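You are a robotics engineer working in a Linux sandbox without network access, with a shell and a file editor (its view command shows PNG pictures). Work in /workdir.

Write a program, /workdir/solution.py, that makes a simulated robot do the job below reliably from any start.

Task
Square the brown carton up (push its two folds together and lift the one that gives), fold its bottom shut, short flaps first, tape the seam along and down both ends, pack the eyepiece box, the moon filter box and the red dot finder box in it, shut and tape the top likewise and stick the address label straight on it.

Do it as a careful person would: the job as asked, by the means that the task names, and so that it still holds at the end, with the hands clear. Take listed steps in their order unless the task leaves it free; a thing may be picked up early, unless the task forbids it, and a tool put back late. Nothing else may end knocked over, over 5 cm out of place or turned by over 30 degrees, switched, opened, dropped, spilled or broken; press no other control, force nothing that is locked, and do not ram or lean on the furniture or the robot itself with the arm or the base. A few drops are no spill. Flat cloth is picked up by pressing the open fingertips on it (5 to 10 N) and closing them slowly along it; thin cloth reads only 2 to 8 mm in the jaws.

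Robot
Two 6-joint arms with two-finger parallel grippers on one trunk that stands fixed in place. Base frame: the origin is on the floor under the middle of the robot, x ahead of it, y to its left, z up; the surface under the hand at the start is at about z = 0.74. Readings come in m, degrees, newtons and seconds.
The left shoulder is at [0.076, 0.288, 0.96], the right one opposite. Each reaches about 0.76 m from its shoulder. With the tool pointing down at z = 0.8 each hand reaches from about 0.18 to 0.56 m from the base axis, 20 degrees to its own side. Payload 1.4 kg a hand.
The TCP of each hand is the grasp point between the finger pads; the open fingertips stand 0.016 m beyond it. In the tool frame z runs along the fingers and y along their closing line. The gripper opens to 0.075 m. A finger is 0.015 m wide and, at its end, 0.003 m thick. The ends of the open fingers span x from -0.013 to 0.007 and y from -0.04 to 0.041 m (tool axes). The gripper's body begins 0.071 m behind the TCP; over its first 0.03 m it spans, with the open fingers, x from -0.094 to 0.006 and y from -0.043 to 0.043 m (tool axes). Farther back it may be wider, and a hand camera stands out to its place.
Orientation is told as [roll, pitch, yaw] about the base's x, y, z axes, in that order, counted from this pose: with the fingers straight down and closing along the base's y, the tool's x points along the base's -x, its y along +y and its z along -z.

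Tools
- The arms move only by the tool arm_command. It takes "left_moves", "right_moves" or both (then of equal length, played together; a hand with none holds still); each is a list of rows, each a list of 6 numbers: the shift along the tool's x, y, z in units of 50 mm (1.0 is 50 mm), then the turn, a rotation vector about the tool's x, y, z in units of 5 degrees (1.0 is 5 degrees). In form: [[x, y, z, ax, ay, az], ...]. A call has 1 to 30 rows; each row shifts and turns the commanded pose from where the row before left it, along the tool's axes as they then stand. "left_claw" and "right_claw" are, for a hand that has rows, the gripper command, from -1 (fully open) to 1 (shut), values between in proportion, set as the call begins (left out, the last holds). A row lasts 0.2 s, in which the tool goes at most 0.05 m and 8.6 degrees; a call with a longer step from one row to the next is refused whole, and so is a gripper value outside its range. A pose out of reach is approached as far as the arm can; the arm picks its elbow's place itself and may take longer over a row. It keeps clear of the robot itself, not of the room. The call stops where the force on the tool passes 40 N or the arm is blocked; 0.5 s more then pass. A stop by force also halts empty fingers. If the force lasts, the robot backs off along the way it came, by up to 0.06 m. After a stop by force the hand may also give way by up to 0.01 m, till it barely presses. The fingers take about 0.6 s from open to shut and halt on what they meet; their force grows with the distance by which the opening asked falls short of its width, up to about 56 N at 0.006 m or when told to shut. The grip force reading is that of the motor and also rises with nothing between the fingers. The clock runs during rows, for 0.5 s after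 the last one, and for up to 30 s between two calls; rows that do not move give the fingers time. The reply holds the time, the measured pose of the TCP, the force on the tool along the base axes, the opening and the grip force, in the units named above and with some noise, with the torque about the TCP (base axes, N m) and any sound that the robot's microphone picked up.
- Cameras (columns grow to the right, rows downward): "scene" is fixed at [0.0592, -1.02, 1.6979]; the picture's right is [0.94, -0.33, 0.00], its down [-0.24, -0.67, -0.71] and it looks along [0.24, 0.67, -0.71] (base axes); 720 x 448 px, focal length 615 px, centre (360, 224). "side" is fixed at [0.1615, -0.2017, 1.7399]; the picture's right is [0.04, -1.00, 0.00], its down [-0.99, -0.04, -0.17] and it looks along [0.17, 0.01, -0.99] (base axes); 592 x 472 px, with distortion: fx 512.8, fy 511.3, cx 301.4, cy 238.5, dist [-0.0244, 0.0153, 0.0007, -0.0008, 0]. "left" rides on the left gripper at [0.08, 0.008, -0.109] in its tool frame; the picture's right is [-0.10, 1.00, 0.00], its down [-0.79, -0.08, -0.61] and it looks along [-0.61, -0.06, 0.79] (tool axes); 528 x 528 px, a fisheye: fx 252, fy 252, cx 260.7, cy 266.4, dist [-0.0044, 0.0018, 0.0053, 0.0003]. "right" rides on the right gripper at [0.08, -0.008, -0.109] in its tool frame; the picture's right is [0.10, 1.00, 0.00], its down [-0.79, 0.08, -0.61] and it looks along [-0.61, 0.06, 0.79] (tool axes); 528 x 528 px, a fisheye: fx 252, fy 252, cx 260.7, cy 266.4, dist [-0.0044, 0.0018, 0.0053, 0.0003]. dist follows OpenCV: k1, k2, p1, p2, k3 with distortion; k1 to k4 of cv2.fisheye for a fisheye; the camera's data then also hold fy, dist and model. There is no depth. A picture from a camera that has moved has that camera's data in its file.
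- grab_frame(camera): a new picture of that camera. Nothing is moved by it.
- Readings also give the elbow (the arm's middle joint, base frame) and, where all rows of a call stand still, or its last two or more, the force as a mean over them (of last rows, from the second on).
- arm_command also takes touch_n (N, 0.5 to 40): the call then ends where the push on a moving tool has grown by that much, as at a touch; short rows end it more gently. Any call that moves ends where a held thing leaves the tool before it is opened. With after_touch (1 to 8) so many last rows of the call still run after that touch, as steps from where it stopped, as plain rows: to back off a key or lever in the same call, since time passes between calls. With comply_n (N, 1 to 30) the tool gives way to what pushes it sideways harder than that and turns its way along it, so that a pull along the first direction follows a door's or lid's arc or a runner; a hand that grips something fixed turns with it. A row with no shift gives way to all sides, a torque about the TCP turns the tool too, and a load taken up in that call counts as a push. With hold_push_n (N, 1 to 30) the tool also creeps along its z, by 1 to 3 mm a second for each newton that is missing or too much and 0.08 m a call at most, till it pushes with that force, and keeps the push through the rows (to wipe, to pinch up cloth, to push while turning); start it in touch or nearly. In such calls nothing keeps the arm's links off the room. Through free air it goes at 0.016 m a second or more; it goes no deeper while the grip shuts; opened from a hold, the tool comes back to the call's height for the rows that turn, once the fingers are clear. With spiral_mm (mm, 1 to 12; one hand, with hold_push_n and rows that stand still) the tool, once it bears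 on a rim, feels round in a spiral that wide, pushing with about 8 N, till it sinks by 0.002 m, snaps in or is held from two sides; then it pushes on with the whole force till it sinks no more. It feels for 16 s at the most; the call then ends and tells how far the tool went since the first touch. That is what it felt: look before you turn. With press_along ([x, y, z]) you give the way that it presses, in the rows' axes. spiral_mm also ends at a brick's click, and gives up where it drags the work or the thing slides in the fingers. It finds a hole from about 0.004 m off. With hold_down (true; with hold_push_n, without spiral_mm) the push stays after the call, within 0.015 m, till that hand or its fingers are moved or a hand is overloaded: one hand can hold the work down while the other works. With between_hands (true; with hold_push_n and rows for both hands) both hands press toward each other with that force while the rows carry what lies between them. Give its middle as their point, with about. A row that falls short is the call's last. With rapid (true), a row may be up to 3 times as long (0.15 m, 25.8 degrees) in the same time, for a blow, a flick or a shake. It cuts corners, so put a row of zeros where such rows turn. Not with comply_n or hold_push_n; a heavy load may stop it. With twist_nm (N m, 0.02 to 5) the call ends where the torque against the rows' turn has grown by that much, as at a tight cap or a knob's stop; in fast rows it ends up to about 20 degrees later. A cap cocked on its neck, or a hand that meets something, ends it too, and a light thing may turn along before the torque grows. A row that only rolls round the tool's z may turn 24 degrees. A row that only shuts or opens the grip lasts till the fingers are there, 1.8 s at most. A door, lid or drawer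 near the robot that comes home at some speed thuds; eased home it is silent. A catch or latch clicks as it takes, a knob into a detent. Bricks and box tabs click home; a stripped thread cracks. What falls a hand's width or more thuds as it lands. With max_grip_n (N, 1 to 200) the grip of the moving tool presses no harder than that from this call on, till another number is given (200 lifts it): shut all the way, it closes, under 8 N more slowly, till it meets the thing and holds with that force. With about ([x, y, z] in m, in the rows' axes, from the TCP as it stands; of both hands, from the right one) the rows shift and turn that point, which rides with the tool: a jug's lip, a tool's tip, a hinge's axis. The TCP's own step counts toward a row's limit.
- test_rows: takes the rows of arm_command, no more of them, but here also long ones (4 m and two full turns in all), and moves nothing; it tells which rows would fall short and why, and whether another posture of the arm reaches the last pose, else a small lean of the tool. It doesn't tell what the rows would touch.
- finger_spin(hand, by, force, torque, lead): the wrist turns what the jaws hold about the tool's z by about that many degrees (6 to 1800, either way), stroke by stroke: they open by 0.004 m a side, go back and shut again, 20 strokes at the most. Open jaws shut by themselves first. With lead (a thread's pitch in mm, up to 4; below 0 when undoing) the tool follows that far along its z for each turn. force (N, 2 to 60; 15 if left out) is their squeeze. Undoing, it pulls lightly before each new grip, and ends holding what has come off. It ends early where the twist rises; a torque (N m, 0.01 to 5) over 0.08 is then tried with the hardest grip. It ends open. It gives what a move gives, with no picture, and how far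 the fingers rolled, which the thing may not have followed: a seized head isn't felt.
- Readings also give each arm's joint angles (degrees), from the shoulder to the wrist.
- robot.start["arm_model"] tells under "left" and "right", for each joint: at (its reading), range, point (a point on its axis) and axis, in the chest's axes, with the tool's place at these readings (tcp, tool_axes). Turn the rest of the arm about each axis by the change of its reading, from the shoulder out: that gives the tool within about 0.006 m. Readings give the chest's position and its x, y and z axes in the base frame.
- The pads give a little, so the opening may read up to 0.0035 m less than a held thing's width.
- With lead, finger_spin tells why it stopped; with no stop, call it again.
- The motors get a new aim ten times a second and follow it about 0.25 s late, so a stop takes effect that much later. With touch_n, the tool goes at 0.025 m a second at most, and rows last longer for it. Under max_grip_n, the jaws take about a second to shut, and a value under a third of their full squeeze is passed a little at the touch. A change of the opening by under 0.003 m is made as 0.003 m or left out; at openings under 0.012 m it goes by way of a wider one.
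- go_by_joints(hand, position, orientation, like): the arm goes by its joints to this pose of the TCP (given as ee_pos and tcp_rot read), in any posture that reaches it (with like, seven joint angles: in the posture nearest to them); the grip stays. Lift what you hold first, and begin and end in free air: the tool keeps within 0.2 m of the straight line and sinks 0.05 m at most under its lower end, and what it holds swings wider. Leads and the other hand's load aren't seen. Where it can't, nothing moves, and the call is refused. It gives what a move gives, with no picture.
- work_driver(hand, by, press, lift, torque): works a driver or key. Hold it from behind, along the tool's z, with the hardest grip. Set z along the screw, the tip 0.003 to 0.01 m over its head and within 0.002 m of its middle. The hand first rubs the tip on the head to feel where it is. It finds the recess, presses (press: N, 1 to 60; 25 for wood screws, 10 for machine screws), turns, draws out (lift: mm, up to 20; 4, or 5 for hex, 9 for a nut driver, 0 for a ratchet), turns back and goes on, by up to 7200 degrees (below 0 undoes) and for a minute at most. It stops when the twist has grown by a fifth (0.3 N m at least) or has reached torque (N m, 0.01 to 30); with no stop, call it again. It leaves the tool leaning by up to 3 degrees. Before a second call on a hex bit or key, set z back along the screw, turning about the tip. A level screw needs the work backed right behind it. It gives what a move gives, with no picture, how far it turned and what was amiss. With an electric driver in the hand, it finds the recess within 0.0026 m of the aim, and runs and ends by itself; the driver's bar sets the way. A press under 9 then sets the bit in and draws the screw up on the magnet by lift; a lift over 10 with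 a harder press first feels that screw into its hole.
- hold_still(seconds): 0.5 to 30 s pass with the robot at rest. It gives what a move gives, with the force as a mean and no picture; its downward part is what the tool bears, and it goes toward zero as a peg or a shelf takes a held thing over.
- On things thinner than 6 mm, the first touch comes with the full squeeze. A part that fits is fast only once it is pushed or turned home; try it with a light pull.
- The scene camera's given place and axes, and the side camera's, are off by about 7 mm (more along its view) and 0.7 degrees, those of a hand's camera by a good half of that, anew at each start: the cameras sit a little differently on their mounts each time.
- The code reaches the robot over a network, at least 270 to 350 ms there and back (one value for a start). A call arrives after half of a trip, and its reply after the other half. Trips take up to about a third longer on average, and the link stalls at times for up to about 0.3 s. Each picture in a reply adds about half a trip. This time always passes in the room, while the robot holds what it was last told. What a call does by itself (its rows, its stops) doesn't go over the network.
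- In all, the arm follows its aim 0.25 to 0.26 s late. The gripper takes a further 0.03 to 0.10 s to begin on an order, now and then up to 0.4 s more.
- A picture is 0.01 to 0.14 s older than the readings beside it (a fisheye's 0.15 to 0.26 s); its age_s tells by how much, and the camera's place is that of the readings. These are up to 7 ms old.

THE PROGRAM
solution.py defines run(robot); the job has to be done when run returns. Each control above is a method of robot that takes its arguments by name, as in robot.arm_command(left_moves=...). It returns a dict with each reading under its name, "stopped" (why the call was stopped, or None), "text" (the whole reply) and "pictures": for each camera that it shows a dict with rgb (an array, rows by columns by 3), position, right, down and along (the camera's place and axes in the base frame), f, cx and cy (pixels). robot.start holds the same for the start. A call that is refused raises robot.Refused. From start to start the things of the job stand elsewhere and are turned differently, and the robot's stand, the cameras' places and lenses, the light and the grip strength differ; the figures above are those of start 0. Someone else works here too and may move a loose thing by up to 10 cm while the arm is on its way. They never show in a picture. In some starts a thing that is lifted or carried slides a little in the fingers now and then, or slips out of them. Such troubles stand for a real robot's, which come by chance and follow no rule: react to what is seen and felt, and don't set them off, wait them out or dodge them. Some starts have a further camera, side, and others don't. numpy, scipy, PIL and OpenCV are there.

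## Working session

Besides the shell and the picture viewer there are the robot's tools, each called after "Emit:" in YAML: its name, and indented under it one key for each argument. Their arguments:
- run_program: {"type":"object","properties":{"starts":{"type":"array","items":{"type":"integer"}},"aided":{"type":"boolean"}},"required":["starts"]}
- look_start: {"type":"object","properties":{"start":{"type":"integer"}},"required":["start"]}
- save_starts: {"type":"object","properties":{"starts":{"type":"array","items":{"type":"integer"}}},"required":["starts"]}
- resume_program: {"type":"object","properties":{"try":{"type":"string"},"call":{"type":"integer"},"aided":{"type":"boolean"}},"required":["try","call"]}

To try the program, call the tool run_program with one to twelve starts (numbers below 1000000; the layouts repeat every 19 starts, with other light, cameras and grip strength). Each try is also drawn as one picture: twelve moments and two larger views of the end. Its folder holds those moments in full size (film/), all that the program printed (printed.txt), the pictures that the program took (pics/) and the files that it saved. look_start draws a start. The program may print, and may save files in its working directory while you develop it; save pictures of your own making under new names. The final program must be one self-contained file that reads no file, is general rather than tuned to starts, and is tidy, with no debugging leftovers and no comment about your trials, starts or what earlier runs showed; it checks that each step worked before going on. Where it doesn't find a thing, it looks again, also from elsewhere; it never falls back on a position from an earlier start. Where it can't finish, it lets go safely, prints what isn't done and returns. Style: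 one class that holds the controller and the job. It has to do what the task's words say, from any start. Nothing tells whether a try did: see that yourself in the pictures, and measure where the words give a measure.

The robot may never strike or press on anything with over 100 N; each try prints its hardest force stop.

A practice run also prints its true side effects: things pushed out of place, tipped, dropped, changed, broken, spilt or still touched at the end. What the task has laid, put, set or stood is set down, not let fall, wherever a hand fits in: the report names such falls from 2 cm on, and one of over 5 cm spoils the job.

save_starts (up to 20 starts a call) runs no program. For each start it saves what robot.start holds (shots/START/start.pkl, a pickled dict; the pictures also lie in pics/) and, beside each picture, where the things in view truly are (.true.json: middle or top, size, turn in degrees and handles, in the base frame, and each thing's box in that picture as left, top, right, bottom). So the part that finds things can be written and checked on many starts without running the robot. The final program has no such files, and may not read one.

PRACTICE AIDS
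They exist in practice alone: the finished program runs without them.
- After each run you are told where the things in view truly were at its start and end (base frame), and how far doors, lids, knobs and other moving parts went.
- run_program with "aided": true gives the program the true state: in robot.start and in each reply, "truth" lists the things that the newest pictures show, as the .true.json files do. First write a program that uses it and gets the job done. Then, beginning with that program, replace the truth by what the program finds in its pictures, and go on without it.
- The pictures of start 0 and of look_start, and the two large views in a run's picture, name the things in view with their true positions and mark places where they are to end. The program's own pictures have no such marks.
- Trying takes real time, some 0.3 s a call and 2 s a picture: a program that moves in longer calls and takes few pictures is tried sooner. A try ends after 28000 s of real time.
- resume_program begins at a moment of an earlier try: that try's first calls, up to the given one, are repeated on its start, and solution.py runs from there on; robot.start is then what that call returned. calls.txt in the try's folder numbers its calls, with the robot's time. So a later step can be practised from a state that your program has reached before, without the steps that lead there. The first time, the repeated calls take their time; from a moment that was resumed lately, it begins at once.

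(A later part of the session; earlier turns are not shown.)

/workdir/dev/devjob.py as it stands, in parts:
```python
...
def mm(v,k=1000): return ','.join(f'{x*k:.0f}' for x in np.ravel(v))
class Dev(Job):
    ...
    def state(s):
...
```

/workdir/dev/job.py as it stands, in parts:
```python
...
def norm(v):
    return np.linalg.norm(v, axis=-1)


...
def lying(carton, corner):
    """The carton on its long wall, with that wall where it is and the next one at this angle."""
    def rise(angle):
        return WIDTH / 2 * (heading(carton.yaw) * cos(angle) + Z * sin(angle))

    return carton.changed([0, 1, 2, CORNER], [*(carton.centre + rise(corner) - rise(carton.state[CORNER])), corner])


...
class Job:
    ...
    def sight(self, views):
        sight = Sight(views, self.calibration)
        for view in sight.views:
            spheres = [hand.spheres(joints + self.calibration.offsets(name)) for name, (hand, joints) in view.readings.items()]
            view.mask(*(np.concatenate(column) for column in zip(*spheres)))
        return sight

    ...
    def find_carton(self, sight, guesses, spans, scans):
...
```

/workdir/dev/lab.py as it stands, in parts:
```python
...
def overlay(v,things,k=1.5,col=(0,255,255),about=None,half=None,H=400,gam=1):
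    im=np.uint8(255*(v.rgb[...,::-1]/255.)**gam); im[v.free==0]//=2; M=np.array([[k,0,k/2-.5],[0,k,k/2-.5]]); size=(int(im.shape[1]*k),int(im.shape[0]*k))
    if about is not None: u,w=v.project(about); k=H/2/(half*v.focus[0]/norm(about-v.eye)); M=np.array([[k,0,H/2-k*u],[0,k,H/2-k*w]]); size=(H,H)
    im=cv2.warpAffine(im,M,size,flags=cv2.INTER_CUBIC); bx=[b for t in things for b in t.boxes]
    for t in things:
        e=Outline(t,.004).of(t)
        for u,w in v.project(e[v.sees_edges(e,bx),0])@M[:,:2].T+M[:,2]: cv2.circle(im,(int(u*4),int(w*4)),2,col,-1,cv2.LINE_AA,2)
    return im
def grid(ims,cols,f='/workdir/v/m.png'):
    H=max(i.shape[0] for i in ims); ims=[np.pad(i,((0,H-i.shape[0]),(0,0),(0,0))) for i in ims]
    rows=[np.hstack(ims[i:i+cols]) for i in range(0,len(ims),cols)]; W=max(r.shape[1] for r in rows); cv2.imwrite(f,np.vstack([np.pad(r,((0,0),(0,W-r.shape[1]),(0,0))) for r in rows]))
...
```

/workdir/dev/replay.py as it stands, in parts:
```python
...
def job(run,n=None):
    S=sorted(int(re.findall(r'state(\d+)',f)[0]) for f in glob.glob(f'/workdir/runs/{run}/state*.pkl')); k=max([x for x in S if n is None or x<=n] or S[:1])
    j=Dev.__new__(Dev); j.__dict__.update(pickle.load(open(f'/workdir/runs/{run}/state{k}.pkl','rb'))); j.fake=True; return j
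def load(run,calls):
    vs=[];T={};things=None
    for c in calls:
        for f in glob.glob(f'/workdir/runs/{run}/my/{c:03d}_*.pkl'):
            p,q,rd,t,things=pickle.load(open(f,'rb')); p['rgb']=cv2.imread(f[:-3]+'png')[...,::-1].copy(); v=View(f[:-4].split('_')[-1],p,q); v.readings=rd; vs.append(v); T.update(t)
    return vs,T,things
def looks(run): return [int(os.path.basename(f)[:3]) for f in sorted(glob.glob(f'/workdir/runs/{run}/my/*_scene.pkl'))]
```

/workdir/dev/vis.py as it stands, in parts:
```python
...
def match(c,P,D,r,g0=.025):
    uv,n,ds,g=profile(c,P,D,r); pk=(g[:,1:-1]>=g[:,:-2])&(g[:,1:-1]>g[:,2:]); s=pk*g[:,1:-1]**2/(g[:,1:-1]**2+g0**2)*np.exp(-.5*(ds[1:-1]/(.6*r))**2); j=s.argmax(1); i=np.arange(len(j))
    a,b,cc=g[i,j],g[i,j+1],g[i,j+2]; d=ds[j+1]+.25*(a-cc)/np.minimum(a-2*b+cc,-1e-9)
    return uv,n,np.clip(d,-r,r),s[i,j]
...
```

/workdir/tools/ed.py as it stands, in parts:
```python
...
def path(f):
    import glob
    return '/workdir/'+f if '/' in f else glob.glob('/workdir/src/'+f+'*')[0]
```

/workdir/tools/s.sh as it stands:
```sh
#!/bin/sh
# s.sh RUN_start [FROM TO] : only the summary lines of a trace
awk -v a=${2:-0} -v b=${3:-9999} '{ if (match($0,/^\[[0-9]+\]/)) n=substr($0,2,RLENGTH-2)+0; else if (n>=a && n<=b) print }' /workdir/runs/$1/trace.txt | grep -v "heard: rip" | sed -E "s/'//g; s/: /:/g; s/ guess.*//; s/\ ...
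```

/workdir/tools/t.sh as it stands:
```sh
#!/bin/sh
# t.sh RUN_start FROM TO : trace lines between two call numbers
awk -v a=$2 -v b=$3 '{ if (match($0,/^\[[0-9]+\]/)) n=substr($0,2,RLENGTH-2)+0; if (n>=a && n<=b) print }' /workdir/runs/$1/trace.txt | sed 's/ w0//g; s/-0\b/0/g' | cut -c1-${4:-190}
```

```bash
cd /workdir && tools/s.sh 072_start2 560 670 150; tools/t.sh 072_start2 588 605 170;  tools/s.sh 072_start0 425 500 150; tools/t.sh 072_start0 441 459 170
```

```text
 track 568 sc55 at 365,-104,793 y116 err -8,-2,1 y-0.0 W91/90 fl -1,51,2,45 {lB:90, fB:90, bB:90, lT:50, rB:90, rT:49}
 568 bend l0.1/t36a98c88 r0.4/t36a-90c-108
 track 588 sc60 at 367,-102,793 y117 err -7,-0,1 y0.6 W91/90 fl 0,92,2,80 {lB:90, fB:90, bB:90, lT:93, rB:90, rT:79}
== 588 12 t=1094 
 588 bend l0.3/t45a90c129 r0.4/t18a180c-46
 track 605 sc65 at 358,-113,793 y118 err -7,-2,1 y0.1 W91/89 fl 8,93,3,79 {lB:90, fB:90, bB:90, lT:93, fT:8, rB:90, rT:79}
 let go at 605
 track 610 sc56 at 359,-111,793 y118 err -7,-0,1 y0.1 W91/89 fl 8,93,3,79 {lB:90, fB:90, bB:90, lT:93, fT:8, rB:90, rT:79}
 610 bend l2.4/t54a90c161 r1.3/t36a-90c-54
 track 625 sc50 at 349,-117,793 y116 err -3,2,1 y-0.6 W92/89 fl 11,91,0,79 {lB:90, fB:90, bB:90, lT:92, fT:9, rB:90, rT:79}
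 let go at 625
 track 630 sc54 at 347,-123,793 y116 err -5,-4,1 y-0.5 W93/89 fl 10,92,2,77 {lB:90, fB:90, bB:90, lT:92, fT:9, rB:90, rT:79}
 630 bend l5.2/t27a90c107 r2.6/t27a150c-13
 track 645 sc58 at 341,-137,793 y115 err -6,-1,1 y-0.2 W92/89 fl 10,92,2,77 {lB:90, fB:90, bB:90, lT:92, fT:9, rB:90, rT:79}
 let go at 645
 track 650 sc54 at 340,-136,793 y115 err -7,-1,1 y-0.2 W91/89 fl 10,92,1,78 {lB:90, fB:90, bB:90, lT:92, fT:9, rB:90, rT:79}
 650 bend l6.7/t54a90c180 r4.1/t81a-99c48
 > right hand out of reach, approached as far as the arm can:row 18 (row 18:the arm would meet the robots body; short by 0.002 m and 4.0 degrees)
 > right hand out of reach, approached as far as the arm can:row 1 (row 1:the arm would meet the robots body; short by 0.008 m and 8.0 degrees)
 > right hand out of reach, approached as far as the arm can:row 1 (row 1:the arm would meet the robots body; short by 0.008 m and 8.0 degrees)
 let go at 653
 > right hand out of reach, approached as far as the arm can:row 2 (row 2:joint 4 at its end (1 is at the shoulder); short by 0.008 m and 0.0 degrees)
 > right hand out of reach, approached as far as the arm can:row 1 (row 1:joint 4 at its end (1 is at the shoulder); short by 0.014 m and 1.0 degrees)
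 track 661 sc59 at 340,-136,793 y115 err -7,-1,1 y0.3 W91/89 fl 9,92,3,79 {lB:90, fB:90, bB:90, lT:92, fT:9, rB:90, rT:79}
 661 bend l6.4/t54a90c180 r3.9/t63a-80c28
 > right hand out of reach, approached as far as the arm can:row 16 (row 16:the arm would meet the robots body; short by 0.005 m and 5.0 degrees)
 > right hand out of reach, approached as far as the arm can:row 1 (row 1:the arm would meet the robots body; short by 0.004 m and 4.0 degrees)
 > right hand out of reach, approached as far as the arm can:row 1 (row 1:the arm would meet the robots body; short by 0.008 m and 8.0 degrees)
 let go at 664
 > right hand out of reach, approached as far as the arm can:row 3 (row 3:joint 4 at its end (1 is at the shoulder); short by 0.019 m and 0.0 degrees)
 > right hand out of reach, approached as far as the arm can:row 1 (row 1:joint 4 at its end (1 is at the shoulder); short by 0.022 m and 2.0 degrees)
UNFINISHED 13 fold the long top flaps
[589] 1100 travel |l 439,-58,954 e-4,1,2 F-3,2,-1 w30 |r 268,-143,901 e-2,1,1 F0,1,1 
[590] 1102 settle |l 436,-60,925 e0,0,8 F2,-1,2 w30 |r 272,-143,873 e-2,1,2 F0,0,1 
[591] 1103 settle |l 438,-58,925 e-3,-1,5 F1,0,1 w30 |r 274,-142,875 e-4,-2,-3 F-1,-1,-1 
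[592] 1104 bend |l 413,-67,912 e22,6,-3 F6,0,0 w30 |r 292,-127,881 e-17,-11,-9 F-4,-1,0 bT=4 fT=7
[592]   est 22 eff 0.0 bias 0,-2,-2
[593] 1106 bend |l 404,-73,910 e39,8,8 F4,4,3 w30 |r 291,-131,881 e-18,-10,-11 F-3,1,1 C=439,-69,792,-63,90 eyepi=388,-78,768,118,6 moon =398,-91,801,118,4 red d=398,-127
[593]   est 30 eff -1.0 bias -3,4,0
[594] 1107 bend |l 399,-83,910 e43,5,17 F8,2,4 w30 |r 286,-138,878 e-13,-9,-7 F-3,-1,1 C=436,-78,792,-64,90 eyepi=384,-86,768,117,6 moon =395,-99,801,117,5 red d=393,-135
[594]   est 31 eff -1.0 bias -5,8,2
[595] 1108 bend |l 396,-84,909 e48,2,24 F8,2,7 w30 |r 286,-138,876 e-14,-15,-7 F-3,-2,0 fT=17
[595]   est 33 eff 0.1 bias -3,8,2
[596] 1110 bend |l 395,-85,908 e57,-3,28 F8,2,6 w30 |r 286,-136,875 e-22,-21,-13 F-6,-5,3 
[596]   est 34 eff 1.3 bias 0,8,3
[597] 1111 bend |l 393,-84,908 e67,-8,33 F7,3,5 w31 |r 287,-137,875 e-26,-26,-17 F-7,-4,0 
[597]   est 35 eff 2.8 bias 3,8,4
[598] 1112 bend |l 392,-85,908 e74,-12,39 F10,2,6 w31 |r 287,-136,875 e-30,-31,-20 F-6,-4,2 bT=6
[598]   est 35 eff 4.3 bias 5,8,5
[599] 1113 bend |l 391,-84,907 e77,-15,40 F9,2,5 w31 |r 287,-136,875 e-32,-33,-21 F-7,-5,0 
[599]   est 35 eff 5.0 bias 7,7,5
[601] 1119 bend |l 425,-65,949 e-1,-1,3 F-4,1,-1 w30 |r 266,-147,893 e0,0,-4 F0,1,-1 C=433,-75,792,-62,90 eyepi=382,-85,768,118,6 moon =393,-97,801,118,5 red d=392,-133,7
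[602] 1122 travel |l 377,-2,1008 e1,-4,-3 F1,-2,0 w30 |r 312,-160,1020 e0,0,-6 F0,0,0 
  track 605 sc65 at 358,-113,793 y118 err -7,-2,1 y0.1 W91/89 fl 8,93,3,79 {'lB': 90, 'fB': 90, 'bB': 90, 'lT': 93, 'fT': 8, 'rB': 90, 'rT': 79} guess -8,-10,0 y1
  let go at 605
 track 443 sc57 at 421,-140,793 y124 err -1,2,1 y0.7 W92/87 fl 1,79,-0,93 {lB:90, fB:90, bB:90, lT:77, rB:90, rT:92}
== 443 12 t=842 
 443 bend l0.5/t54a101c150 r0.3/t45a-103c-66
 track 459 sc60 at 414,-147,793 y124 err -3,-3,1 y-0.4 W93/88 fl 1,75,1,92 {lB:90, fB:90, bB:90, lT:77, rB:90, rT:92}
 let go at 459
 track 464 sc57 at 414,-146,793 y123 err -3,-2,1 y-0.6 W92/88 fl 1,76,1,92 {lB:90, fB:90, bB:90, lT:77, rB:90, rT:92}
 464 bend l3.6/t54a101c175 r1.0/t72a-99c-117
 track 480 sc57 at 406,-152,793 y123 err -5,-3,1 y-0.1 W93/88 fl 1,77,4,90 {lB:90, fB:90, bB:90, lT:77, rB:90, rT:92}
 let go at 480
 track 485 sc57 at 407,-151,793 y122 err -4,-2,1 y-0.5 W93/88 fl 1,76,2,90 {lB:90, fB:90, bB:90, lT:77, rB:90, rT:92}
 485 bend l3.8/t36a98c107 r1.2/t18a-150c-46
 let go at 494
 track 495 sc at 407,-151,793 y122 err 41,41,-2 y5.5 W93/89 fl 1,76,2,90 {lB:90, fB:90, bB:90, lT:78, fT:7, rB:90, bT:10, rT:92}
 let go at 495
 track 496 sc at 407,-151,793 y122 err 79,63,1 y5.5 W93/89 fl 1,76,2,90 {lB:90, fB:90, bB:90, lT:77, rB:90, rT:92}
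 let go at 496
UNFINISHED 13 fold the long top flaps
[444] 848 travel |l 490,-83,952 e0,2,0 F-4,2,-1 w30 |r 343,-216,894 e2,-1,0 F1,1,1 
[445] 850 settle |l 487,-85,926 e4,0,9 F2,-2,1 w30 |r 344,-214,866 e2,-3,5 F-1,1,0 
[446] 851 settle |l 484,-84,923 e4,2,2 F0,-1,0 w30 |r 344,-213,864 e1,-3,3 F-1,0,0 
[447] 853 bend |l 462,-91,908 e31,14,-3 F5,2,1 w30 |r 360,-205,869 e-22,-9,-11 F-6,-3,-1 C=482,-94,792,-55,90 eyepi=426,-86,769,130,90 moon =447,-123,801,133,6 red d=452,
[447]   est 14 eff 0.0 bias 0,1,0
[448] 854 bend |l 460,-95,904 e52,21,15 F5,6,3 w30 |r 360,-205,869 e-24,-12,-15 F-3,-4,0 eyepi=426,-86,769,127,90
[448]   est 16 eff 0.5 bias -6,3,3
[449] 856 bend |l 460,-99,903 e60,25,19 F6,7,4 w30 |r 359,-205,869 e-22,-13,-15 F-2,-5,2 C=482,-96,792,-56,90
[449]   est 17 eff 0.4 bias -10,6,7
[450] 857 bend |l 459,-100,903 e70,30,17 F6,10,3 w31 |r 360,-205,869 e-27,-15,-18 F-5,-5,2 eyepi=426,-87,769,121,90 red d=451,-149,766,124,7 bT=6
[450]   est 18 eff 1.9 bias -14,8,11
[451] 858 bend |l 458,-101,902 e80,33,20 F5,10,3 w31 |r 360,-204,869 e-31,-17,-22 F-7,-8,3 eyepi=426,-87,769,124,90 fT=2
[451]   est 19 eff 3.4 bias -17,10,15
[452] 860 bend |l 457,-103,902 e91,34,23 F8,11,6 w31 |r 361,-203,869 e-36,-19,-26 F-7,-8,3 moon =447,-125,801,133,6 bT=9
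[452]   est 20 eff 4.9 bias -19,13,19
[453] 861 bend |l 457,-104,902 e90,36,23 F7,12,6 w31 |r 361,-203,869 e-35,-19,-24 F-7,-9,6 
[453]   est 21 eff 5.0 bias -21,15,23
[455] 866 bend |l 484,-89,950 e1,-3,6 F-3,2,-1 w30 |r 338,-219,883 e0,-2,-5 F1,0,0 C=480,-100,792,-56,90 eyepi=423,-90,769,127,90 moon =444,-127,801,132,6 red d=449,-151,
[456] 869 travel |l 420,-7,986 e2,-4,-4 F1,-2,0 w30 |r 367,-198,1024 e0,-1,1 F0,0,-1 
  track 459 sc60 at 414,-147,793 y124 err -3,-3,1 y0.4 W93/88 fl 1,75,1,92 {'lB': 90, 'fB': 90, 'bB': 90, 'lT': 77, 'rB': 90, 'rT': 92} guess -6,-7,0 y0
  let go at 459
```

```bash
cd /workdir; cat > dev/foldstats.py <<'EOF'
import re,glob,sys
for d in sorted(glob.glob('/workdir/runs/0[5-9][0-9]_start*/trace.txt')+glob.glob('/workdir/runs/1*_start*/trace.txt')):
    if d.split('/')[3]<sys.argv[1]: continue
    prev=None; bend=False; out=[]; mx={}
    for l in open(d):
        if re.match(r'  \d+ bend',l): bend=True; mx={}
        if bend and l.startswith('['):
            for k,v in re.findall(r' ([lrfb][BT])=(-?\d+)',l): mx[k]=max(mx.get(k,0),int(v))
        m=re.match(r'  track \d+ .* W(\d+)/(\d+) fl (\S+) (\{.*\})',l)
        if m:
            cur=eval(m[4]); e='T' if 'lT' in cur and cur.get('fB')==90 else 'B'; g=lambda c,k:c.get(k+e,0)
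            if bend and prev and min(g(prev,'l'),g(prev,'r'))>65 and max(g(prev,'f'),g(prev,'b'))<20 and abs(g(prev,'l')-g(cur,'l'))<6:
                out.append(f"{e}:{g(prev,'l')},{g(prev,'r')},W{W}->{max(g(cur,'f'),g(cur,'b'))}")
            elif bend and prev and 20<min(g(prev,'l'),g(prev,'r')) and g(cur,'l')+g(cur,'r')>g(prev,'l')+g(prev,'r')+15 and max(g(cur,'f'),g(cur,'b'))<20:
                out.append(f"[{mx.get('l'+e)},{mx.get('r'+e)}>{g(cur,'l')},{g(cur,'r')} est {m[3].split(',')[1]},{m[3].split(',')[3]}]")
            prev=cur; W=m[2]; bend=False
    if out: print(d.split('/')[3],*out[:7])
EOF
python dev/foldstats.py 060
```

```text
064_start4 [153,132>92,80 est 91,80] T:92,80,W88->50
067_start12 [146,142>87,84 est 86,82] B:87,84,W87->51
067_start2 [145,146>86,87 est 93,84] B:86,87,W87->17 B:85,87,W89->20
067_start5 [150,146>96,96 est 95,95]
067_start8 [145,150>86,90 est 101,87] B:86,90,W87->46
068_start12 [150,143>89,85 est 87,81] B:89,85,W87->51 [148,143>88,85 est 88,84] T:88,85,W90->51
068_start17 [163,146>100,100 est 97,96] B:100,100,W87->51
068_start5 [148,147>89,88 est 88,88] B:89,88,W87->50
068_start8 [148,148>92,92 est 108,89] B:92,92,W87->51
071_start1 [146,146>91,92 est 90,89] B:91,92,W87->7 B:86,87,W88->7 B:86,87,W88->8 B:86,87,W88->9 B:86,87,W88->10
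071_start17 [149,144>89,86 est 86,85] B:89,86,W87->50
071_start5 [156,144>92,86 est 92,85] B:92,86,W87->49 [150,142>89,85 est 86,81] T:89,85,W92->51
071_start7 [145,149>94,96 est 94,96] B:94,96,W87->50
071_start8 [143,150>86,90 est 85,87] B:86,90,W87->50
072_start0 [148,148>88,88 est 86,87] B:88,88,W87->50 [128,152>77,92 est 79,93] T:77,92,W87->0 T:77,92,W88->0 T:77,92,W88->10
072_start1 [151,143>89,85 est 112,80] B:89,85,W88->0 B:89,84,W88->0 B:89,84,W88->7 B:89,84,W88->8 B:89,84,W88->12
072_start17 [148,147>88,88 est 86,87] B:88,88,W88->49 [145,146>87,87 est 86,86] T:87,87,W92->49
072_start2 [150,141>89,84 est 88,82] B:89,84,W87->50 [155,132>93,79 est 92,80] T:93,79,W90->8 T:93,79,W89->9 T:92,79,W89->9 T:92,79,W89->9
072_start7 [153,141>91,84 est 88,82] B:91,84,W87->39 [153,143>91,85 est 90,85] T:91,85,W88->20
```

```bash
cd /workdir && cat > dev/foldforce.py <<'EOF'
import re,glob,sys,numpy as np
for d in sorted(glob.glob('/workdir/runs/0[5-9][0-9]_start*/trace.txt')+glob.glob('/workdir/runs/1*_start*/trace.txt')):
    if d.split('/')[3]<sys.argv[1]: continue
    prev=None; rows=[]; head=None
    for l in open(d):
        m=re.match(r'  (\d+) bend (\S+) (\S+)',l)
        if m: head=m; rows=[]
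        m=re.match(r'\[\d+\] \d+ bend \|l (\S+) e(\S+) F(\S+) w(\d+) \|r (\S+) e(\S+) F(\S+) w(\d+)',l)
        if m and head:
            o=0 if head[2][0]=='l' else 4; v=lambda s:np.array([float(x) for x in s.split(',')]); rows.append((np.linalg.norm(v(m[2+o])),np.linalg.norm(v(m[3+o]))))
        m=re.match(r'  track \d+ sc\S+ at (\S+) (y\S+) .* W(\d+)/(\d+) fl (\S+) (\{.*\})',l)
        if m:
            cur=eval(m[6]); e='T' if 'lT' in cur and cur.get('fB')==90 else 'B'; g=lambda c,k:c.get(k+e,0)
            if head and rows and prev and min(g(prev,'l'),g(prev,'r'))>65 and abs(g(prev,'l')-g(cur,'l'))<6 and not (min(g(prev,'l'),g(prev,'r'))<80) and max(g(prev,'f'),g(prev,'b'))<8:
                r=np.array(rows); print(d.split('/')[3][1:].replace('_start','_'),head[1],e,at,head[2],f'lag{r[:,0].max():.0f} F{r[:,1].max():.0f} n{len(r)}',f"-> f{g(cur,'f')} b{g(cur,'b')}")
            prev=cur; at=m[1]+m[2]; head=None
EOF
python dev/foldforce.py 067; tools/t.sh 072_start7 496 512 150 | grep -v -E "settle|travel"
```

```text
67_12 123 B 424,-123,866y131 l0.5/t54a101c164 lag75 F12 n11 -> f0 b51
67_2 311 B 401,-107,866y127 l0.2/t63a105c171 lag97 F12 n13 -> f0 b17
67_8 123 B 418,-117,866y130 l0.5/t54a101c164 lag72 F9 n11 -> f0 b46
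68_12 118 B 431,-117,866y130 l0.6/t63a105c171 lag60 F9 n10 -> f0 b51
68_12 436 T 382,-76,793y138 l0.2/t54a112c165 lag56 F9 n10 -> f51 b0
68_17 133 B 407,-159,866y122 l0.5/t63a95c167 lag59 F9 n10 -> f0 b51
68_5 109 B 428,-126,866y132 l0.6/t63a105c171 lag63 F11 n9 -> f0 b50
68_8 121 B 426,-120,866y128 l0.2/t63a105c171 lag67 F11 n10 -> f0 b51
71_1 118 B 483,-192,866y125 l0.9/t72a109c179 lag125 F11 n8 -> f0 b7
71_1 142 B 472,-197,866y125 l0.8/t72a109c179 lag119 F10 n7 -> f0 b7
71_1 164 B 461,-206,866y125 l0.6/t72a99c175 lag103 F13 n9 -> f0 b8
71_17 109 B 409,-116,866y133 l0.4/t45a103c144 lag57 F10 n10 -> f0 b50
71_5 112 B 427,-129,866y130 l0.5/t54a101c164 lag52 F9 n9 -> f0 b49
71_5 541 T 402,-119,793y127 l0.6/t54a101c150 lag83 F12 n11 -> f51 b0
71_7 114 B 516,-101,866y135 l0.4/t63a116c172 lag69 F9 n10 -> f0 b50
71_8 147 B 409,-82,866y137 l0.3/t54a112c165 lag69 F10 n9 -> f0 b50
72_0 112 B 421,-161,866y122 l1.7/t54a101c131 lag62 F10 n10 -> f0 b50
72_1 119 B 483,-198,866y125 l6.2/t63a116c125 lag111 F9 n7 -> f0 b0
72_1 142 B 476,-201,866y124 l8.3/t63a116c172 lag108 F11 n7 -> f0 b0
72_1 165 B 462,-206,866y129 l7.0/t63a116c-159 lag87 F12 n10 -> f0 b7
72_1 189 B 441,-220,866y123 l10.3/t54a112c100 lag121 F10 n8 -> f0 b8
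72_17 110 B 405,-144,866y128 l0.7/t54a101c150 lag47 F9 n9 -> f0 b49
72_17 507 T 411,-112,793y128 l0.3/t45a103c144 lag49 F10 n9 -> f49 b0
72_2 143 B 433,-165,866y142 l0.9/t54a112c165 lag83 F12 n19 -> f0 b50
72_7 115 B 511,-118,866y125 l5.9/t63a116c153 lag88 F11 n10 -> f0 b39
72_7 490 T 497,-61,793y131 l1.1/t54a101c150 lag88 F13 n13 -> f20 b0
[496] 893 bend |l 530,-11,906 e41,31,1 F4,6,2 w30 |r 448,-130,877 e-15,-16,-15 F-2,-4,3 fT=12
[496]   est 22 eff 0.8 bias -6,4,6
[497] 894 bend |l 529,-21,906 e48,31,8 F7,7,3 w30 |r 443,-133,875 e-15,-17,-13 F-2,-5,2 C=553,-16,792,-50,90 eyepi=502,-35,768,130,6 moon =513,-50,801
[497]   est 23 eff 0.4 bias -11,8,9
[498] 895 bend |l 525,-24,905 e59,30,12 F9,5,3 w30 |r 443,-133,875 e-19,-22,-17 F-2,-4,3 fT=19
[498]   est 28 eff 1.1 bias -11,10,12
[499] 896 bend |l 520,-28,902 e60,29,15 F8,7,5 w31 |r 443,-132,875 e-20,-23,-17 F-3,-6,3 fT=30
[499]   est 36 eff 2.2 bias -11,13,15
[500] 897 bend |l 518,-30,901 e63,29,22 F9,6,5 w31 |r 442,-132,873 e-15,-19,-10 F-4,-4,1 fT=32
[500]   est 38 eff 3.0 bias -11,16,17
[501] 898 bend |l 516,-31,899 e74,26,27 F8,8,7 w31 |r 442,-132,873 e-22,-24,-14 F-5,-6,2 bT=4
[501]   est 40 eff 4.4 bias -10,18,19
[502] 899 bend |l 516,-32,899 e75,28,30 F9,7,6 w31 |r 442,-132,872 e-22,-23,-11 F-4,-6,4 fT=35
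[502]   est 41 eff 5.0 bias -10,21,21
[503] 900 bend |l 515,-33,899 e76,28,29 F9,7,6 w32 |r 442,-132,871 e-21,-22,-10 F-4,-5,3 
[503]   est 42 eff 5.0 bias -10,24,23
[504] 901 bend |l 514,-33,898 e77,29,28 F8,7,6 w32 |r 441,-132,868 e-23,-21,-13 F-5,-5,2 
[504]   est 42 eff 5.0 bias -10,26,24
[505] 902 bend |l 513,-34,898 e78,29,26 F7,8,5 w32 |r 441,-132,868 e-25,-20,-15 F-6,-5,1 fT=37
[505]   est 43 eff 5.0 bias -10,29,26
[506] 903 bend |l 514,-35,898 e79,30,26 F10,7,5 w32 |r 441,-132,868 e-26,-18,-15 F-7,-4,2 
[506]   est 43 eff 5.0 bias -10,31,28
[508] 909 bend |l 539,-8,949 e-2,0,4 F-4,2,-1 w30 |r 425,-146,889 e3,2,-1 F2,0,0 C=549,-17,792,-49,90 eyepi=497,-38,768,131,6 moon =508,-53,801,135,6 
  track 512 sc65 at 491,-70,793 y130 err -2,0,1 y0.5 W93/88 fl 20,90,2,85 {'lB': 90, 'fB': 90, 'bB': 90, 'rB': 90, 'lT': 90, 'fT': 20, 'rT': 85} guess
  let go at 512
```

```bash
cd /workdir && f() { tools/t.sh $1 $2 $3 400 | grep -E " bend |est " | sed -E 's/ (eyepi|moon|red d) ?=[-0-9,]+//g; s/\[[0-9]+\] +([0-9]+ bend)?//' | tr '\n' ' ' | sed 's/|l/\n/g' | cut -c1-170; echo; }; f 072_start17 111 124; f 071_start1 165 178;  f 072_start1 166 180
```

```text
 
 451,-98,992 e17,11,-7 F4,0,0 w30 |r 343,-208,944 e-12,-4,-10 F-3,-2,-1 C=345,-189,866,-51,90 fB=1 bB=5 est 11 eff 0.0 bias -1,0,7  
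 442,-106,991 e41,17,10 F8,3,4 w30 |r 343,-208,945 e-19,-8,-20 F-4,-4,1 fB=3 bB=14 est 20 eff 0.5 bias -4,1,8  
 436,-112,988 e40,17,18 F5,4,5 w30 |r 342,-209,944 e-10,-5,-9 F-3,-3,3 C=344,-191,866,-52,90 bB=22 est 27 eff 0.3 bias -7,2,8  
 428,-119,981 e38,13,24 F5,3,5 w30 |r 342,-209,944 e-13,-6,-10 F-3,-3,1 bB=37 est 40 eff 0.6 bias -8,3,8  
 423,-129,974 e34,6,26 F6,2,4 w30 |r 339,-209,940 e-7,-3,-5 F-2,-2,1 bB=49 fT=3 est 51 eff 0.9 bias -9,4,9  
 421,-133,968 e35,-1,31 F6,0,5 w30 |r 339,-211,938 e-4,-1,-1 F-2,-1,0 bB=57 est 57 eff 1.5 bias -7,5,9  
 408,-134,957 e27,-6,31 F2,-1,6 w30 |r 338,-210,936 e-3,-1,0 F-2,0,0 bB=74 est 72 eff 2.4 bias -2,6,9  
 404,-135,944 e15,-12,43 F0,0,5 w30 |r 338,-211,932 e2,1,1 F-1,1,0 bB=87 rB=90 est 86 eff 2.5 bias -3,6,9  
 431,-116,1014 e-3,0,3 F-4,3,-1 w30 |r 323,-223,960 e-1,0,-5 F1,0,-1 bB=49 

 
 503,-163,982 e38,15,10 F8,1,3 w31 |r 398,-264,954 e-23,-13,-17 F-6,-3,1 C=393,-248,866,-55,90 fB=6 bB=10 fT=0 est 25 eff 0.0 bias 0,-1,0  
 500,-168,981 e40,18,18 F4,5,2 w31 |r 396,-266,954 e-9,-7,-5 F-5,-3,1 C=392,-250,866,-56,90 bB=12 est 29 eff -1.0 bias -3,3,2  
 497,-177,981 e45,16,27 F7,1,4 w31 |r 389,-268,946 e-10,-9,-8 F-1,-3,2 C=388,-253,866,-58,90 bB=14 fT=3 est 30 eff 0.9 bias -3,6,4  
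 495,-177,980 e58,13,36 F6,3,4 w31 |r 389,-267,946 e-22,-14,-14 F-7,-4,2  est 31 eff 0.6 bias 0,7,6  
 493,-177,980 e66,12,43 F11,0,5 w31 |r 391,-266,945 e-27,-17,-18 F-8,-5,2 bB=17 est 32 eff 2.1 bias 2,7,8  
 492,-176,979 e75,12,50 F8,3,6 w31 |r 391,-265,945 e-31,-19,-22 F-8,-6,2 fB=8 fT=1 est 33 eff 3.6 bias 4,8,10  
 491,-176,978 e83,12,59 F11,3,6 w31 |r 393,-264,945 e-34,-20,-24 F-8,-6,4 C=390,-251,866,-57,90 bB=19 est 34 eff 5.0 bias 4,9,12  
 491,-176,979 e80,14,57 F11,0,6 w31 |r 393,-265,945 e-31,-19,-20 F-10,-4,4  est 34 eff 5.0 bias 4,11,13  
 520,-153,1022 e-2,0,5 F-5,3,-2 w30 |r 375,-278,964 e0,0,-6 F-1,0,-1 fB=1 bB=8 

 
 505,-159,991 e26,13,5 F4,2,1 w30 |r 383,-261,942 e-12,-4,-8 F-5,-2,0 C=394,-256,866,-50,90 fB=3 bB=8 est 20 eff 0.0 bias 1,2,7  
 505,-169,989 e37,19,26 F1,5,2 w30 |r 383,-261,941 e-13,-4,-8 F-5,-4,0 bB=12 est 25 eff -1.0 bias -5,3,8  
 508,-177,989 e46,16,32 F6,2,5 w30 |r 383,-262,939 e-8,-3,-4 F-4,-2,0  est 28 eff 0.9 bias -6,4,9  
 501,-173,989 e54,18,36 F8,3,4 w30 |r 383,-261,938 e-11,-5,-8 F-4,-4,0 bB=16 est 30 eff 0.4 bias -1,5,10  
 497,-173,981 e61,19,47 F7,6,4 w30 |r 383,-261,938 e-14,-6,-10 F-6,-5,0 bB=21 est 36 eff 1.8 bias 0,6,11  
 502,-168,961 e67,26,42 F8,6,2 w30 |r 383,-261,938 e-14,-6,-9 F-6,-5,0  est 46 eff 2.8 bias -3,8,13  
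 502,-170,946 e72,28,40 F10,5,4 w30 |r 376,-262,934 e-15,-5,-8 F-5,-5,2 C=389,-259,866,-53,90 bB=18 est 70 eff 3.4 bias -7,18,19  
 503,-183,945 e68,27,38 F5,6,4 w30 |r 369,-263,929 e-22,-2,-11 F-8,-3,1 C=383,-262,866,-57,90 bB=15 est 78 eff 2.6 bias -10,35,22  
 504,-184,939 e75,26,34 F10,5,4 w30 |r 371,-264,930 e-25,-2,-11 F-10,-3,1 fB=6 est 94 eff 2.6 bias -5,42,25  
 498,-175,1008 e4,3,-17 F0,0,-1 w30 |r 366,-274,957 e-1,2,-6 F0,0,-1 C=378,-260,866,-58,90 fB=1 bB=7 
```

```bash
cd /workdir && cat dev/replay.py; cat dev/poses.py | head -30; ls runs/072_start1/film runs/072_start1/my | head -60 | tr '\n' ' '
```

```text
"""offline access to the views that a run saved"""
import sys,glob,re; sys.path.insert(0,'/workdir/dev')
from devjob import *
from lab import overlay,grid
def job(run,n=None):
    S=sorted(int(re.findall(r'state(\d+)',f)[0]) for f in glob.glob(f'/workdir/runs/{run}/state*.pkl')); k=max([x for x in S if n is None or x<=n] or S[:1])
    j=Dev.__new__(Dev); j.__dict__.update(pickle.load(open(f'/workdir/runs/{run}/state{k}.pkl','rb'))); j.fake=True; return j
def load(run,calls):
    vs=[];T={};things=None
    for c in calls:
        for f in glob.glob(f'/workdir/runs/{run}/my/{c:03d}_*.pkl'):
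            p,q,rd,t,things=pickle.load(open(f,'rb')); p['rgb']=cv2.imread(f[:-3]+'png')[...,::-1].copy(); v=View(f[:-4].split('_')[-1],p,q); v.readings=rd; vs.append(v); T.update(t)
    return vs,T,things
def looks(run): return [int(os.path.basename(f)[:3]) for f in sorted(glob.glob(f'/workdir/runs/{run}/my/*_scene.pkl'))]
"""true camera poses of all hand views of runs, from the true things -> /tmp/poses_RUN.pkl"""
import sys; sys.path.insert(0,'/workdir/dev')
from replay import *
NAMES={'gun':'red tape gun','feeder':'address label','board':'goods board'}
def true_things(j,T,things):
    out={}
    for k,t in things.items():
        n=NAMES.get(k,k)
        if k=='carton':
            try:
                g=lambda k:vec(*T[k]['centre']); c=(g('brown carton')+g('back wall'))/2
                out[k]=t.changed([0,1,2,3,CORNER],[*c,t.yaw+wrapped(T['brown carton']['yaw']-t.yaw,180),T['left wall']['now']])
            except KeyError: pass
        elif n in T and T[n].get('tilt',0)<3 and norm(vec(*T[n]['centre'])-t.centre)<.03: out[k]=t.changed([0,1,3],[*T[n]['centre'][:2],t.yaw+wrapped(T[n]['yaw']-t.yaw,180)])
    return out
for run in sys.argv[1:]:
    j=job(run,17); vs,T,_=load(run,range(1,17)); tt=true_things(j,T,j.things); s=j.sight(vs); s.tie()
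    tight=vec(.0005,.0005,0,.4)
    th,sc=s.fit([*tt.values(),j.things['sign']],[tight]*len(tt)+[ON_TABLE*2],reaches=(10,8,6,4,3,2,2),keep=True); sign=th[-1]; TT=dict(T); res=[]
    log={}; f=open(f'/workdir/runs/{run}/log.pkl','rb')
    while 1:
        try: n,c,aim,r=pickle.load(f); log[n]=r
        except EOFError: break
    S=sorted(int(re.findall(r'state(\d+)',f)[0]) for f in glob.glob(f'/workdir/runs/{run}/state*.pkl'))
    for n in sorted(log):
        for t in log[n].get('truth') or []: TT[t['name'].replace('brown carton ','')]=t
        vs,_,things=load(run,[n])
        if not vs or vs[0].name=='scene' or n>S[-1]: continue
        k=min(x for x in S if x>=n)
        if k-n<=2 or n<17: things=job(run,k).things
runs/072_start1/film: 00_0s.png 01_37s.png 02_62s.png 03_86s.png 04_110s.png 05_146s.png 06_183s.png 07_224s.png 08_263s.png 09_312s.png 10_364s.png 11_407s.png  runs/072_start1/my: 002_left.pkl 002_left.png 003_right.pkl 003_right.png 005_left.pkl 005_left.png 006_right.pkl 006_right.png 008_left.pkl 008_left.png 009_right.pkl 009_right.png 011_left.pkl 011_left.png 012_right.pkl 012_right.png 014_left.pkl 014_left.png 015_right.pkl 015_right.png 016_scene.pkl 016_scene.png 021_left.pkl 021_left.png 022_right.pkl 022_right.png 023_scene.pkl 023_scene.png 036_left.pkl 036_left.png 037_right.pkl 037_right.png 038_scene.pkl 038_scene.png 046_left.pkl 046_left.png 047_right.pkl 047_right.png 048_scene.pkl 048_scene.png 063_left.pkl 063_left.png 064_right.pkl 064_right.png 065_scene.pkl 
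```

```bash
cd /workdir && tools/s.sh 072_start8 0 60 170; tools/t.sh 072_start8 24 33 190; python - <<'EOF'
import sys; sys.path.insert(0,'/workdir/dev')
from replay import *
run='072_start8'; print(looks(run))
n=looks(run)[1]; j=job(run,n); vs,T,things=load(run,[n-2,n-1,n]); s=j.sight(vs)
import inspect; print(inspect.signature(overlay),inspect.signature(grid))
EOF
```

```text
 survey eye -7,-1 y1 gun 4,2 y1 fee -6,1 y1 car 1,-0 sign 642,-187
== 16 0 t=15 
 16 drag l1.0/t18a120c30 r0.3/t9a-90c-90
 track 23 sc53 at 393,-207,746 y-97 err -0,-6,-0 y1.5 W2/2 fl 0,0,0,0 {}
 23 push_f l8.6/t30a77c173 r3.4/t6a-97c173
 track 39 sc48,47 at 389,-246,813 y-97 err 3,6,6 y0.5 W67/58 fl 0,0,0,0 {}
 let go at 39
 track 48 sc40,42 at 389,-246,813 y-97 err 3,6,6 y0.5 W67/58 fl 0,0,0,0 {}
 let go at 48
 track 57 sc41,41 at 389,-246,813 y-97 err 3,6,6 y0.5 W67/58 fl 0,0,0,0 {}
 let go at 57
[24] 75 travel |l 408,-10,784 e-2,0,4 F1,0,0 |r 372,-399,785 e0,2,4 F-1,-1,1 
[25] 77 feel |l 404,-5,751 e2,-5,11 F0,0,3 |r 367,-397,763 e4,-1,15 F1,0,9 
[26] 80 push_f |l 403,-8,751 e1,13,4 F1,3,3 |r 371,-365,766 e-5,-25,-2 F-2,-6,0 C=404,-115,742,-98,0
[27] 84 push_f |l 414,-18,756 e30,103,-75 F1,27,0 |r 368,-360,774 e-9,-115,-17 F-4,-25,1 W=6
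[28] 86 push_f |l 414,-11,752 e9,37,-19 F1,9,0 |r 374,-323,863 e-7,-37,-6 F-2,-8,4 W=46
[29] 90 push_f |l 401,-101,753 e6,5,-5 F-1,2,-1 |r 383,-259,889 e-1,-8,2 F0,-2,1 C=393,-212,746,-98,2 W=119
[30] 93 push_f |l 401,-97,751 e1,0,-6 F2,0,-2 |r 365,-409,887 e-1,2,-1 F-2,1,0 C=391,-212,743,-98,0 W=58
[31] 94 push_f |l 401,-76,766 e-1,-1,-8 F0,-1,-1 |r 361,-428,904 e-1,3,-2 F-2,1,0 
[32] 97 travel |l 429,-90,980 e2,1,-10 F0,0,-1 |r 306,-296,1033 e1,-2,0 F1,-1,2 
[16, 23, 35, 39, 44, 48, 53, 57, 62, 66, 71, 75]
(v, things, k=1.5, col=(0, 255, 255), about=None, half=None, H=400, gam=1) (ims, cols, f='/workdir/v/m.png')
```

```bash
cd /workdir && python - <<'EOF'
import sys; sys.path.insert(0,'/workdir/dev')
from replay import *
run='072_start8'; ims=[]
for n in (35,39):
    j=job(run,39); vs,T,things=load(run,[n-2,n-1,n]); s=j.sight(vs); c=things['carton']
    G=[lying(c,k) for k in np.arange(2,68,5)[::-1]]
    f,sc=Job.find_carton(j,s,G,(0.035,0.035,10) if n==35 else (.16,.16,35),()); print(mm(f.centre),f.yaw,f.state[6],sc)
    s.fit([f],[ON_TABLE],keep=True)
    ims+=[overlay(v,[f],about=f.centre,half=.2,H=330) for v in s.views]
grid(ims,3)
EOF
```

```text
383,-256,807 -94.5758390410276 57.226524991827866 0.4770334084406994
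387,-239,801 -96.75254153588777 49.96647103606166 0.47354773217127366
```

View /workdir/v/m.png

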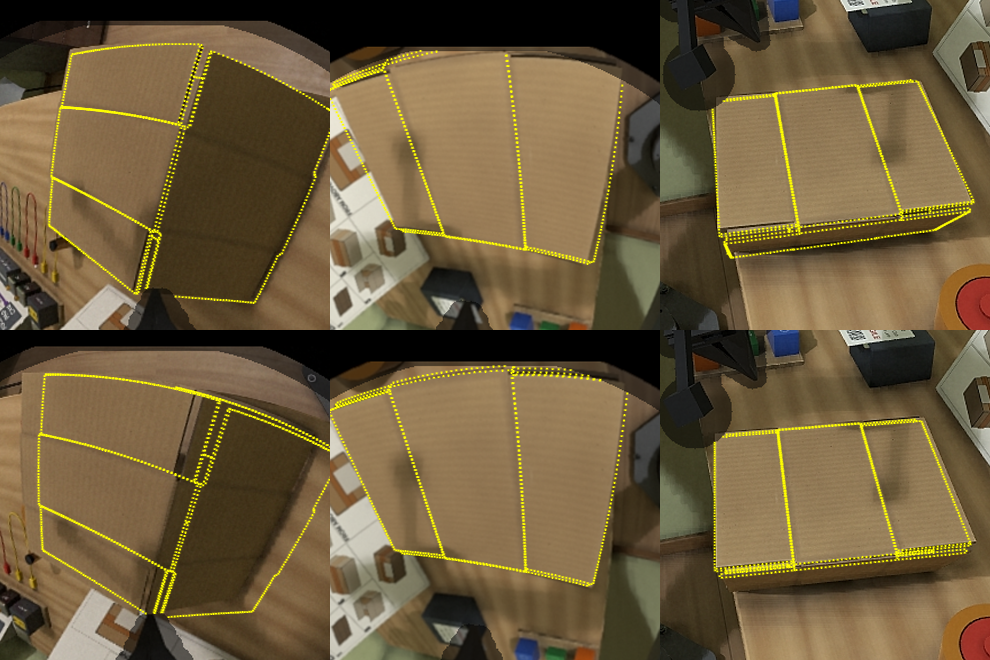

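```bash
cd /workdir && tools/s.sh 072_start7 318 400 130 | grep -v -E "^ [0-9]+ (take|park|put|stow)"; tools/s.sh 072_start7 590 690 130| grep -v -E "^ [0-9]+ (take|park|put|stow)"; tools/s.sh 072_start17 345 400 130 | grep -v -E "^ [0-9]+ (take|park|put|stow)";  tools/s.sh 072_start0 325 350 130 | grep -v -E "^ [0-9]+ (take|park|put|stow)"; grep -h -E "lineup|taped|edge " runs/072_start*/trace.txt
```

```text
 stayed True 328 cart sc54 at 486,-49,793 y125
 track 337 sc55 at 486,-50,793 y125 err -2,1,1 y-0.4 W93/88 fl 2,-0,2,1 {lB:90, fB:90, bB:90, rB:90}
== 337 9 t=650 
 find 341 moon sc72 at 446,228,762 y77 err -3,0,0 y-2.0
 stayed False 346 moon sc36 at 446,228,762 y77 err 21,50,0 y-4.0
 let go at 346
 track 351 sc64 at 485,-49,793 y125 err -3,2,1 y-0.1 W93/88 fl 2,1,2,-0 {lB:90, fB:90, bB:90, rB:90}
 find 359 moon sc60 at 425,177,763 y-10 err -0,-1,2 y89.0
 stayed True 365 moon sc53 at 425,177,763 y-10 err -0,-1,2 y89.0
 let go at 369
 > left hand out of reach, approached as far as the arm can:row 1 (row 1:the arm would meet the other arm; short by 0.005 m and 0.
 track 382 sc58 at 484,-48,793 y125 err -3,3,1 y-0.3 W94/88 fl 2,2,2,-1 {lB:90, fB:90, bB:90, rB:90}
 find 390 moon sc54 at 418,178,763 y79 err -4,-1,2 y-2.0
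 let go at 390
 track 395 sc60 at 484,-48,793 y125 err -3,3,1 y-0.3 W94/88 fl 2,1,2,-1 {lB:90, fB:90, bB:90, rB:90}
 find 399 moon sc60 at 417,178,763 y72 err -5,-1,2 y-9.3
 edge 593 bias -3,-17,-7
 > heard:snap
 track 610 sc60 at 494,-80,793 y133 err -3,-1,1 y-0.6 W92/88 fl 90,90,88,90 {lB:90, fB:90, bB:90, rB:90, lT:90, fT:90, rT:90, bT:9
 taped 76,71,74,74,69,68,68,57,54,44
== 610 14 t=1078 
 find 617 gun sc33 at 503,-462,769 y66 err 0,4,0 y0.0
 let go at 617
 track 622 sc57 at 494,-80,793 y133 err -3,-1,1 y-0.5 W92/88 fl 89,90,88,90 {lB:90, fB:90, bB:90, rB:90, lT:90, fT:90, rT:90, bT:9
 find 625 gun sc51 at 493,-465,769 y55 err -10,1,0 y-11.0
 stayed True 631 gun sc57 at 493,-465,769 y55 err -10,1,0 y-11.0
 let go at 638
 track 643 sc52 at 494,-78,793 y133 err -3,1,1 y-0.7 W92/88 fl 88,90,86,90 {lB:90, fB:90, bB:90, rB:90, lT:90, fT:90, rT:90, bT:90
 find 646 gun sc46 at 482,-475,769 y54 err -22,3,0 y-27.9
 stayed True 651 gun sc30 at 482,-475,769 y54 err -22,3,0 y-27.9
 let go at 657
 track 666 sc48,46 at 494,-78,793 y133 err -3,1,1 y-0.7 W92/88 fl 88,90,86,90 {lB:90, fB:90, bB:90, rB:90, lT:90, fT:90, rT:90, bT
 let go at 666
 track 671 sc49 at 494,-78,793 y134 err -3,1,1 y-0.5 W92/88 fl 87,90,85,90 {lB:90, fB:90, bB:90, rB:90, lT:90, fT:90, rT:90, bT:90
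 find 674 gun sc45 at 490,-477,769 y66 err -15,2,0 y-17.3
 stayed False 679 gun sc52 at 490,-477,769 y66 err -15,2,0 y-17.3
 let go at 679
UNFINISHED 15 put the tape gun back
 track 351 sc59 at 341,-149,793 y105 err -5,-1,1 y-0.4 W89/92 fl 1,-1,2,0 {fB:90, lB:90, bB:90, rB:90}
== 351 8 t=701 
 find 355 eyep sc74 at 392,139,771 y26 err -1,-1,0 y-1.3
 stayed False 359 eyep sc43 at 392,139,771 y26 err -1,-1,0 y-1.3
 let go at 359
 track 364 sc62 at 341,-149,793 y104 err -5,-1,1 y-0.6 W89/92 fl 2,-1,1,-0 {fB:90, lB:90, bB:90, rB:90}
 find 372 eyep sc61 at 391,139,773 y27 err -2,-1,2 y-0.4
 stayed True 376 eyep sc69 at 391,139,773 y27 err -2,-1,2 y-0.4
 let go at 380
 > left hand out of reach, approached as far as the arm can:row 2 (row 2:the arm would meet the other arm; short by 0.014 m and 0.
 > left hand out of reach, approached as far as the arm can:row 1 (row 1:the arm would meet the other arm; short by 0.008 m and 0.
 > left hand out of reach, approached as far as the arm can:row 1 (row 1:the arm would meet the other arm; short by 0.024 m and 1.
 track 394 sc61 at 341,-149,793 y104 err -5,-1,1 y-0.6 W89/92 fl 2,-1,1,-1 {fB:90, lB:90, bB:90, rB:90}
 find 398 eyep sc75 at 394,136,773 y25 err -3,-2,2 y-2.4
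 stayed True 402 eyep sc68 at 394,136,773 y25 err -3,-2,2 y-2.4
 track 332 sc61 at 343,-192,793 y105 err -5,-2,1 y0.1 W94/87 fl -0,0,2,0 {lB:90, fB:90, bB:90, rB:90}
== 332 9 t=662 
 find 336 moon sc63 at 349,61,762 y47 err -3,-4,0 y-5.3
 stayed False 342 moon sc27 at 349,61,762 y47 err -3,-4,0 y-5.3
 let go at 342
 track 347 sc55 at 343,-191,793 y105 err -5,-1,1 y-0.2 W94/87 fl -2,-0,2,1 {lB:90, fB:90, bB:90, rB:90}
 find 351 moon sc52 at 349,62,762 y40 err -3,-3,0 y-11.5
  lineup 182 sc55,63 seen 4,4,2 turn -2,1,1 true 5,7,2
  lineup 198 sc61,38 seen -24,9,-4 turn 1,-0,-1 true 1,9,3
  edge 208 bias -12,-6,3
  taped 72,65,62,59,54,59,73,64,72,20
  lineup 179 sc58,44 seen 20,-1,0 turn -0,-0,0 true 2,0,4
  lineup 196 sc54,49 seen 22,-3,4 turn -0,1,1 true 1,-1,4
  edge 206 bias -7,-6,3
  taped 85,84,81,81,72,67,51,64,62,13
  lineup 247 sc48,44 seen 23,-3,-2 turn 0,-0,-0 true 4,-2,2
  lineup 263 sc49,42 seen 29,5,5 turn -1,2,1 true 4,5,3
  edge 273 bias -5,-4,2
  taped 87,84,85,84,77,70,55,59,70,59
  lineup 559 sc60,59 seen -2,4,1 turn -0,1,0 true 2,1,0
  lineup 575 sc59,24 seen 15,-12,-1 turn -0,-1,-1 true 1,2,1
  edge 586 bias 7,-9,3
  taped 81,73,71,65,66,73,72,48,51,49
  lineup 247 sc59,45 seen 28,9,-1 turn 2,0,-0 true 8,4,2
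  lineup 264 sc53,65 seen 3,6,0 turn -1,-1,-0 true 5,5,4
  edge 273 bias -17,-4,3
  taped 83,81,78,72,70,60,62,61,48,0
  lineup 312 sc53,46 seen 24,12,2 turn -0,-1,2 true 2,8,2
  lineup 329 sc52,47 seen -17,10,-3 turn -0,-1,0 true 2,6,3
  edge 338 bias -18,-3,2
  taped 82,81,80,76,66,57,59,57,58,11
  lineup 380 sc51,66 seen 8,7,4 turn -1,0,1 true 6,5,5
  lineup 396 sc57,56 seen -3,10,-2 turn -2,-1,-2 true 8,9,5
  edge 405 bias -17,-10,0
  taped 82,84,79,78,67,62,59,58,52,55
  lineup 203 sc54,57 seen -2,-1,-4 turn -1,-0,0 true 1,2,-0
  lineup 218 sc52,61 seen -8,1,-1 turn -2,0,-1 true -0,0,0
  edge 228 bias -7,-11,2
  taped 76,69,57,62,64,69,71,62,54,59
  lineup 567 sc72,59 seen 8,3,1 turn 2,1,2 true 6,4,3
  lineup 583 sc61,65 seen 0,6,0 turn -2,1,-0 true 2,4,4
  edge 593 bias -3,-17,-7
  taped 76,71,74,74,69,68,68,57,54,44
```

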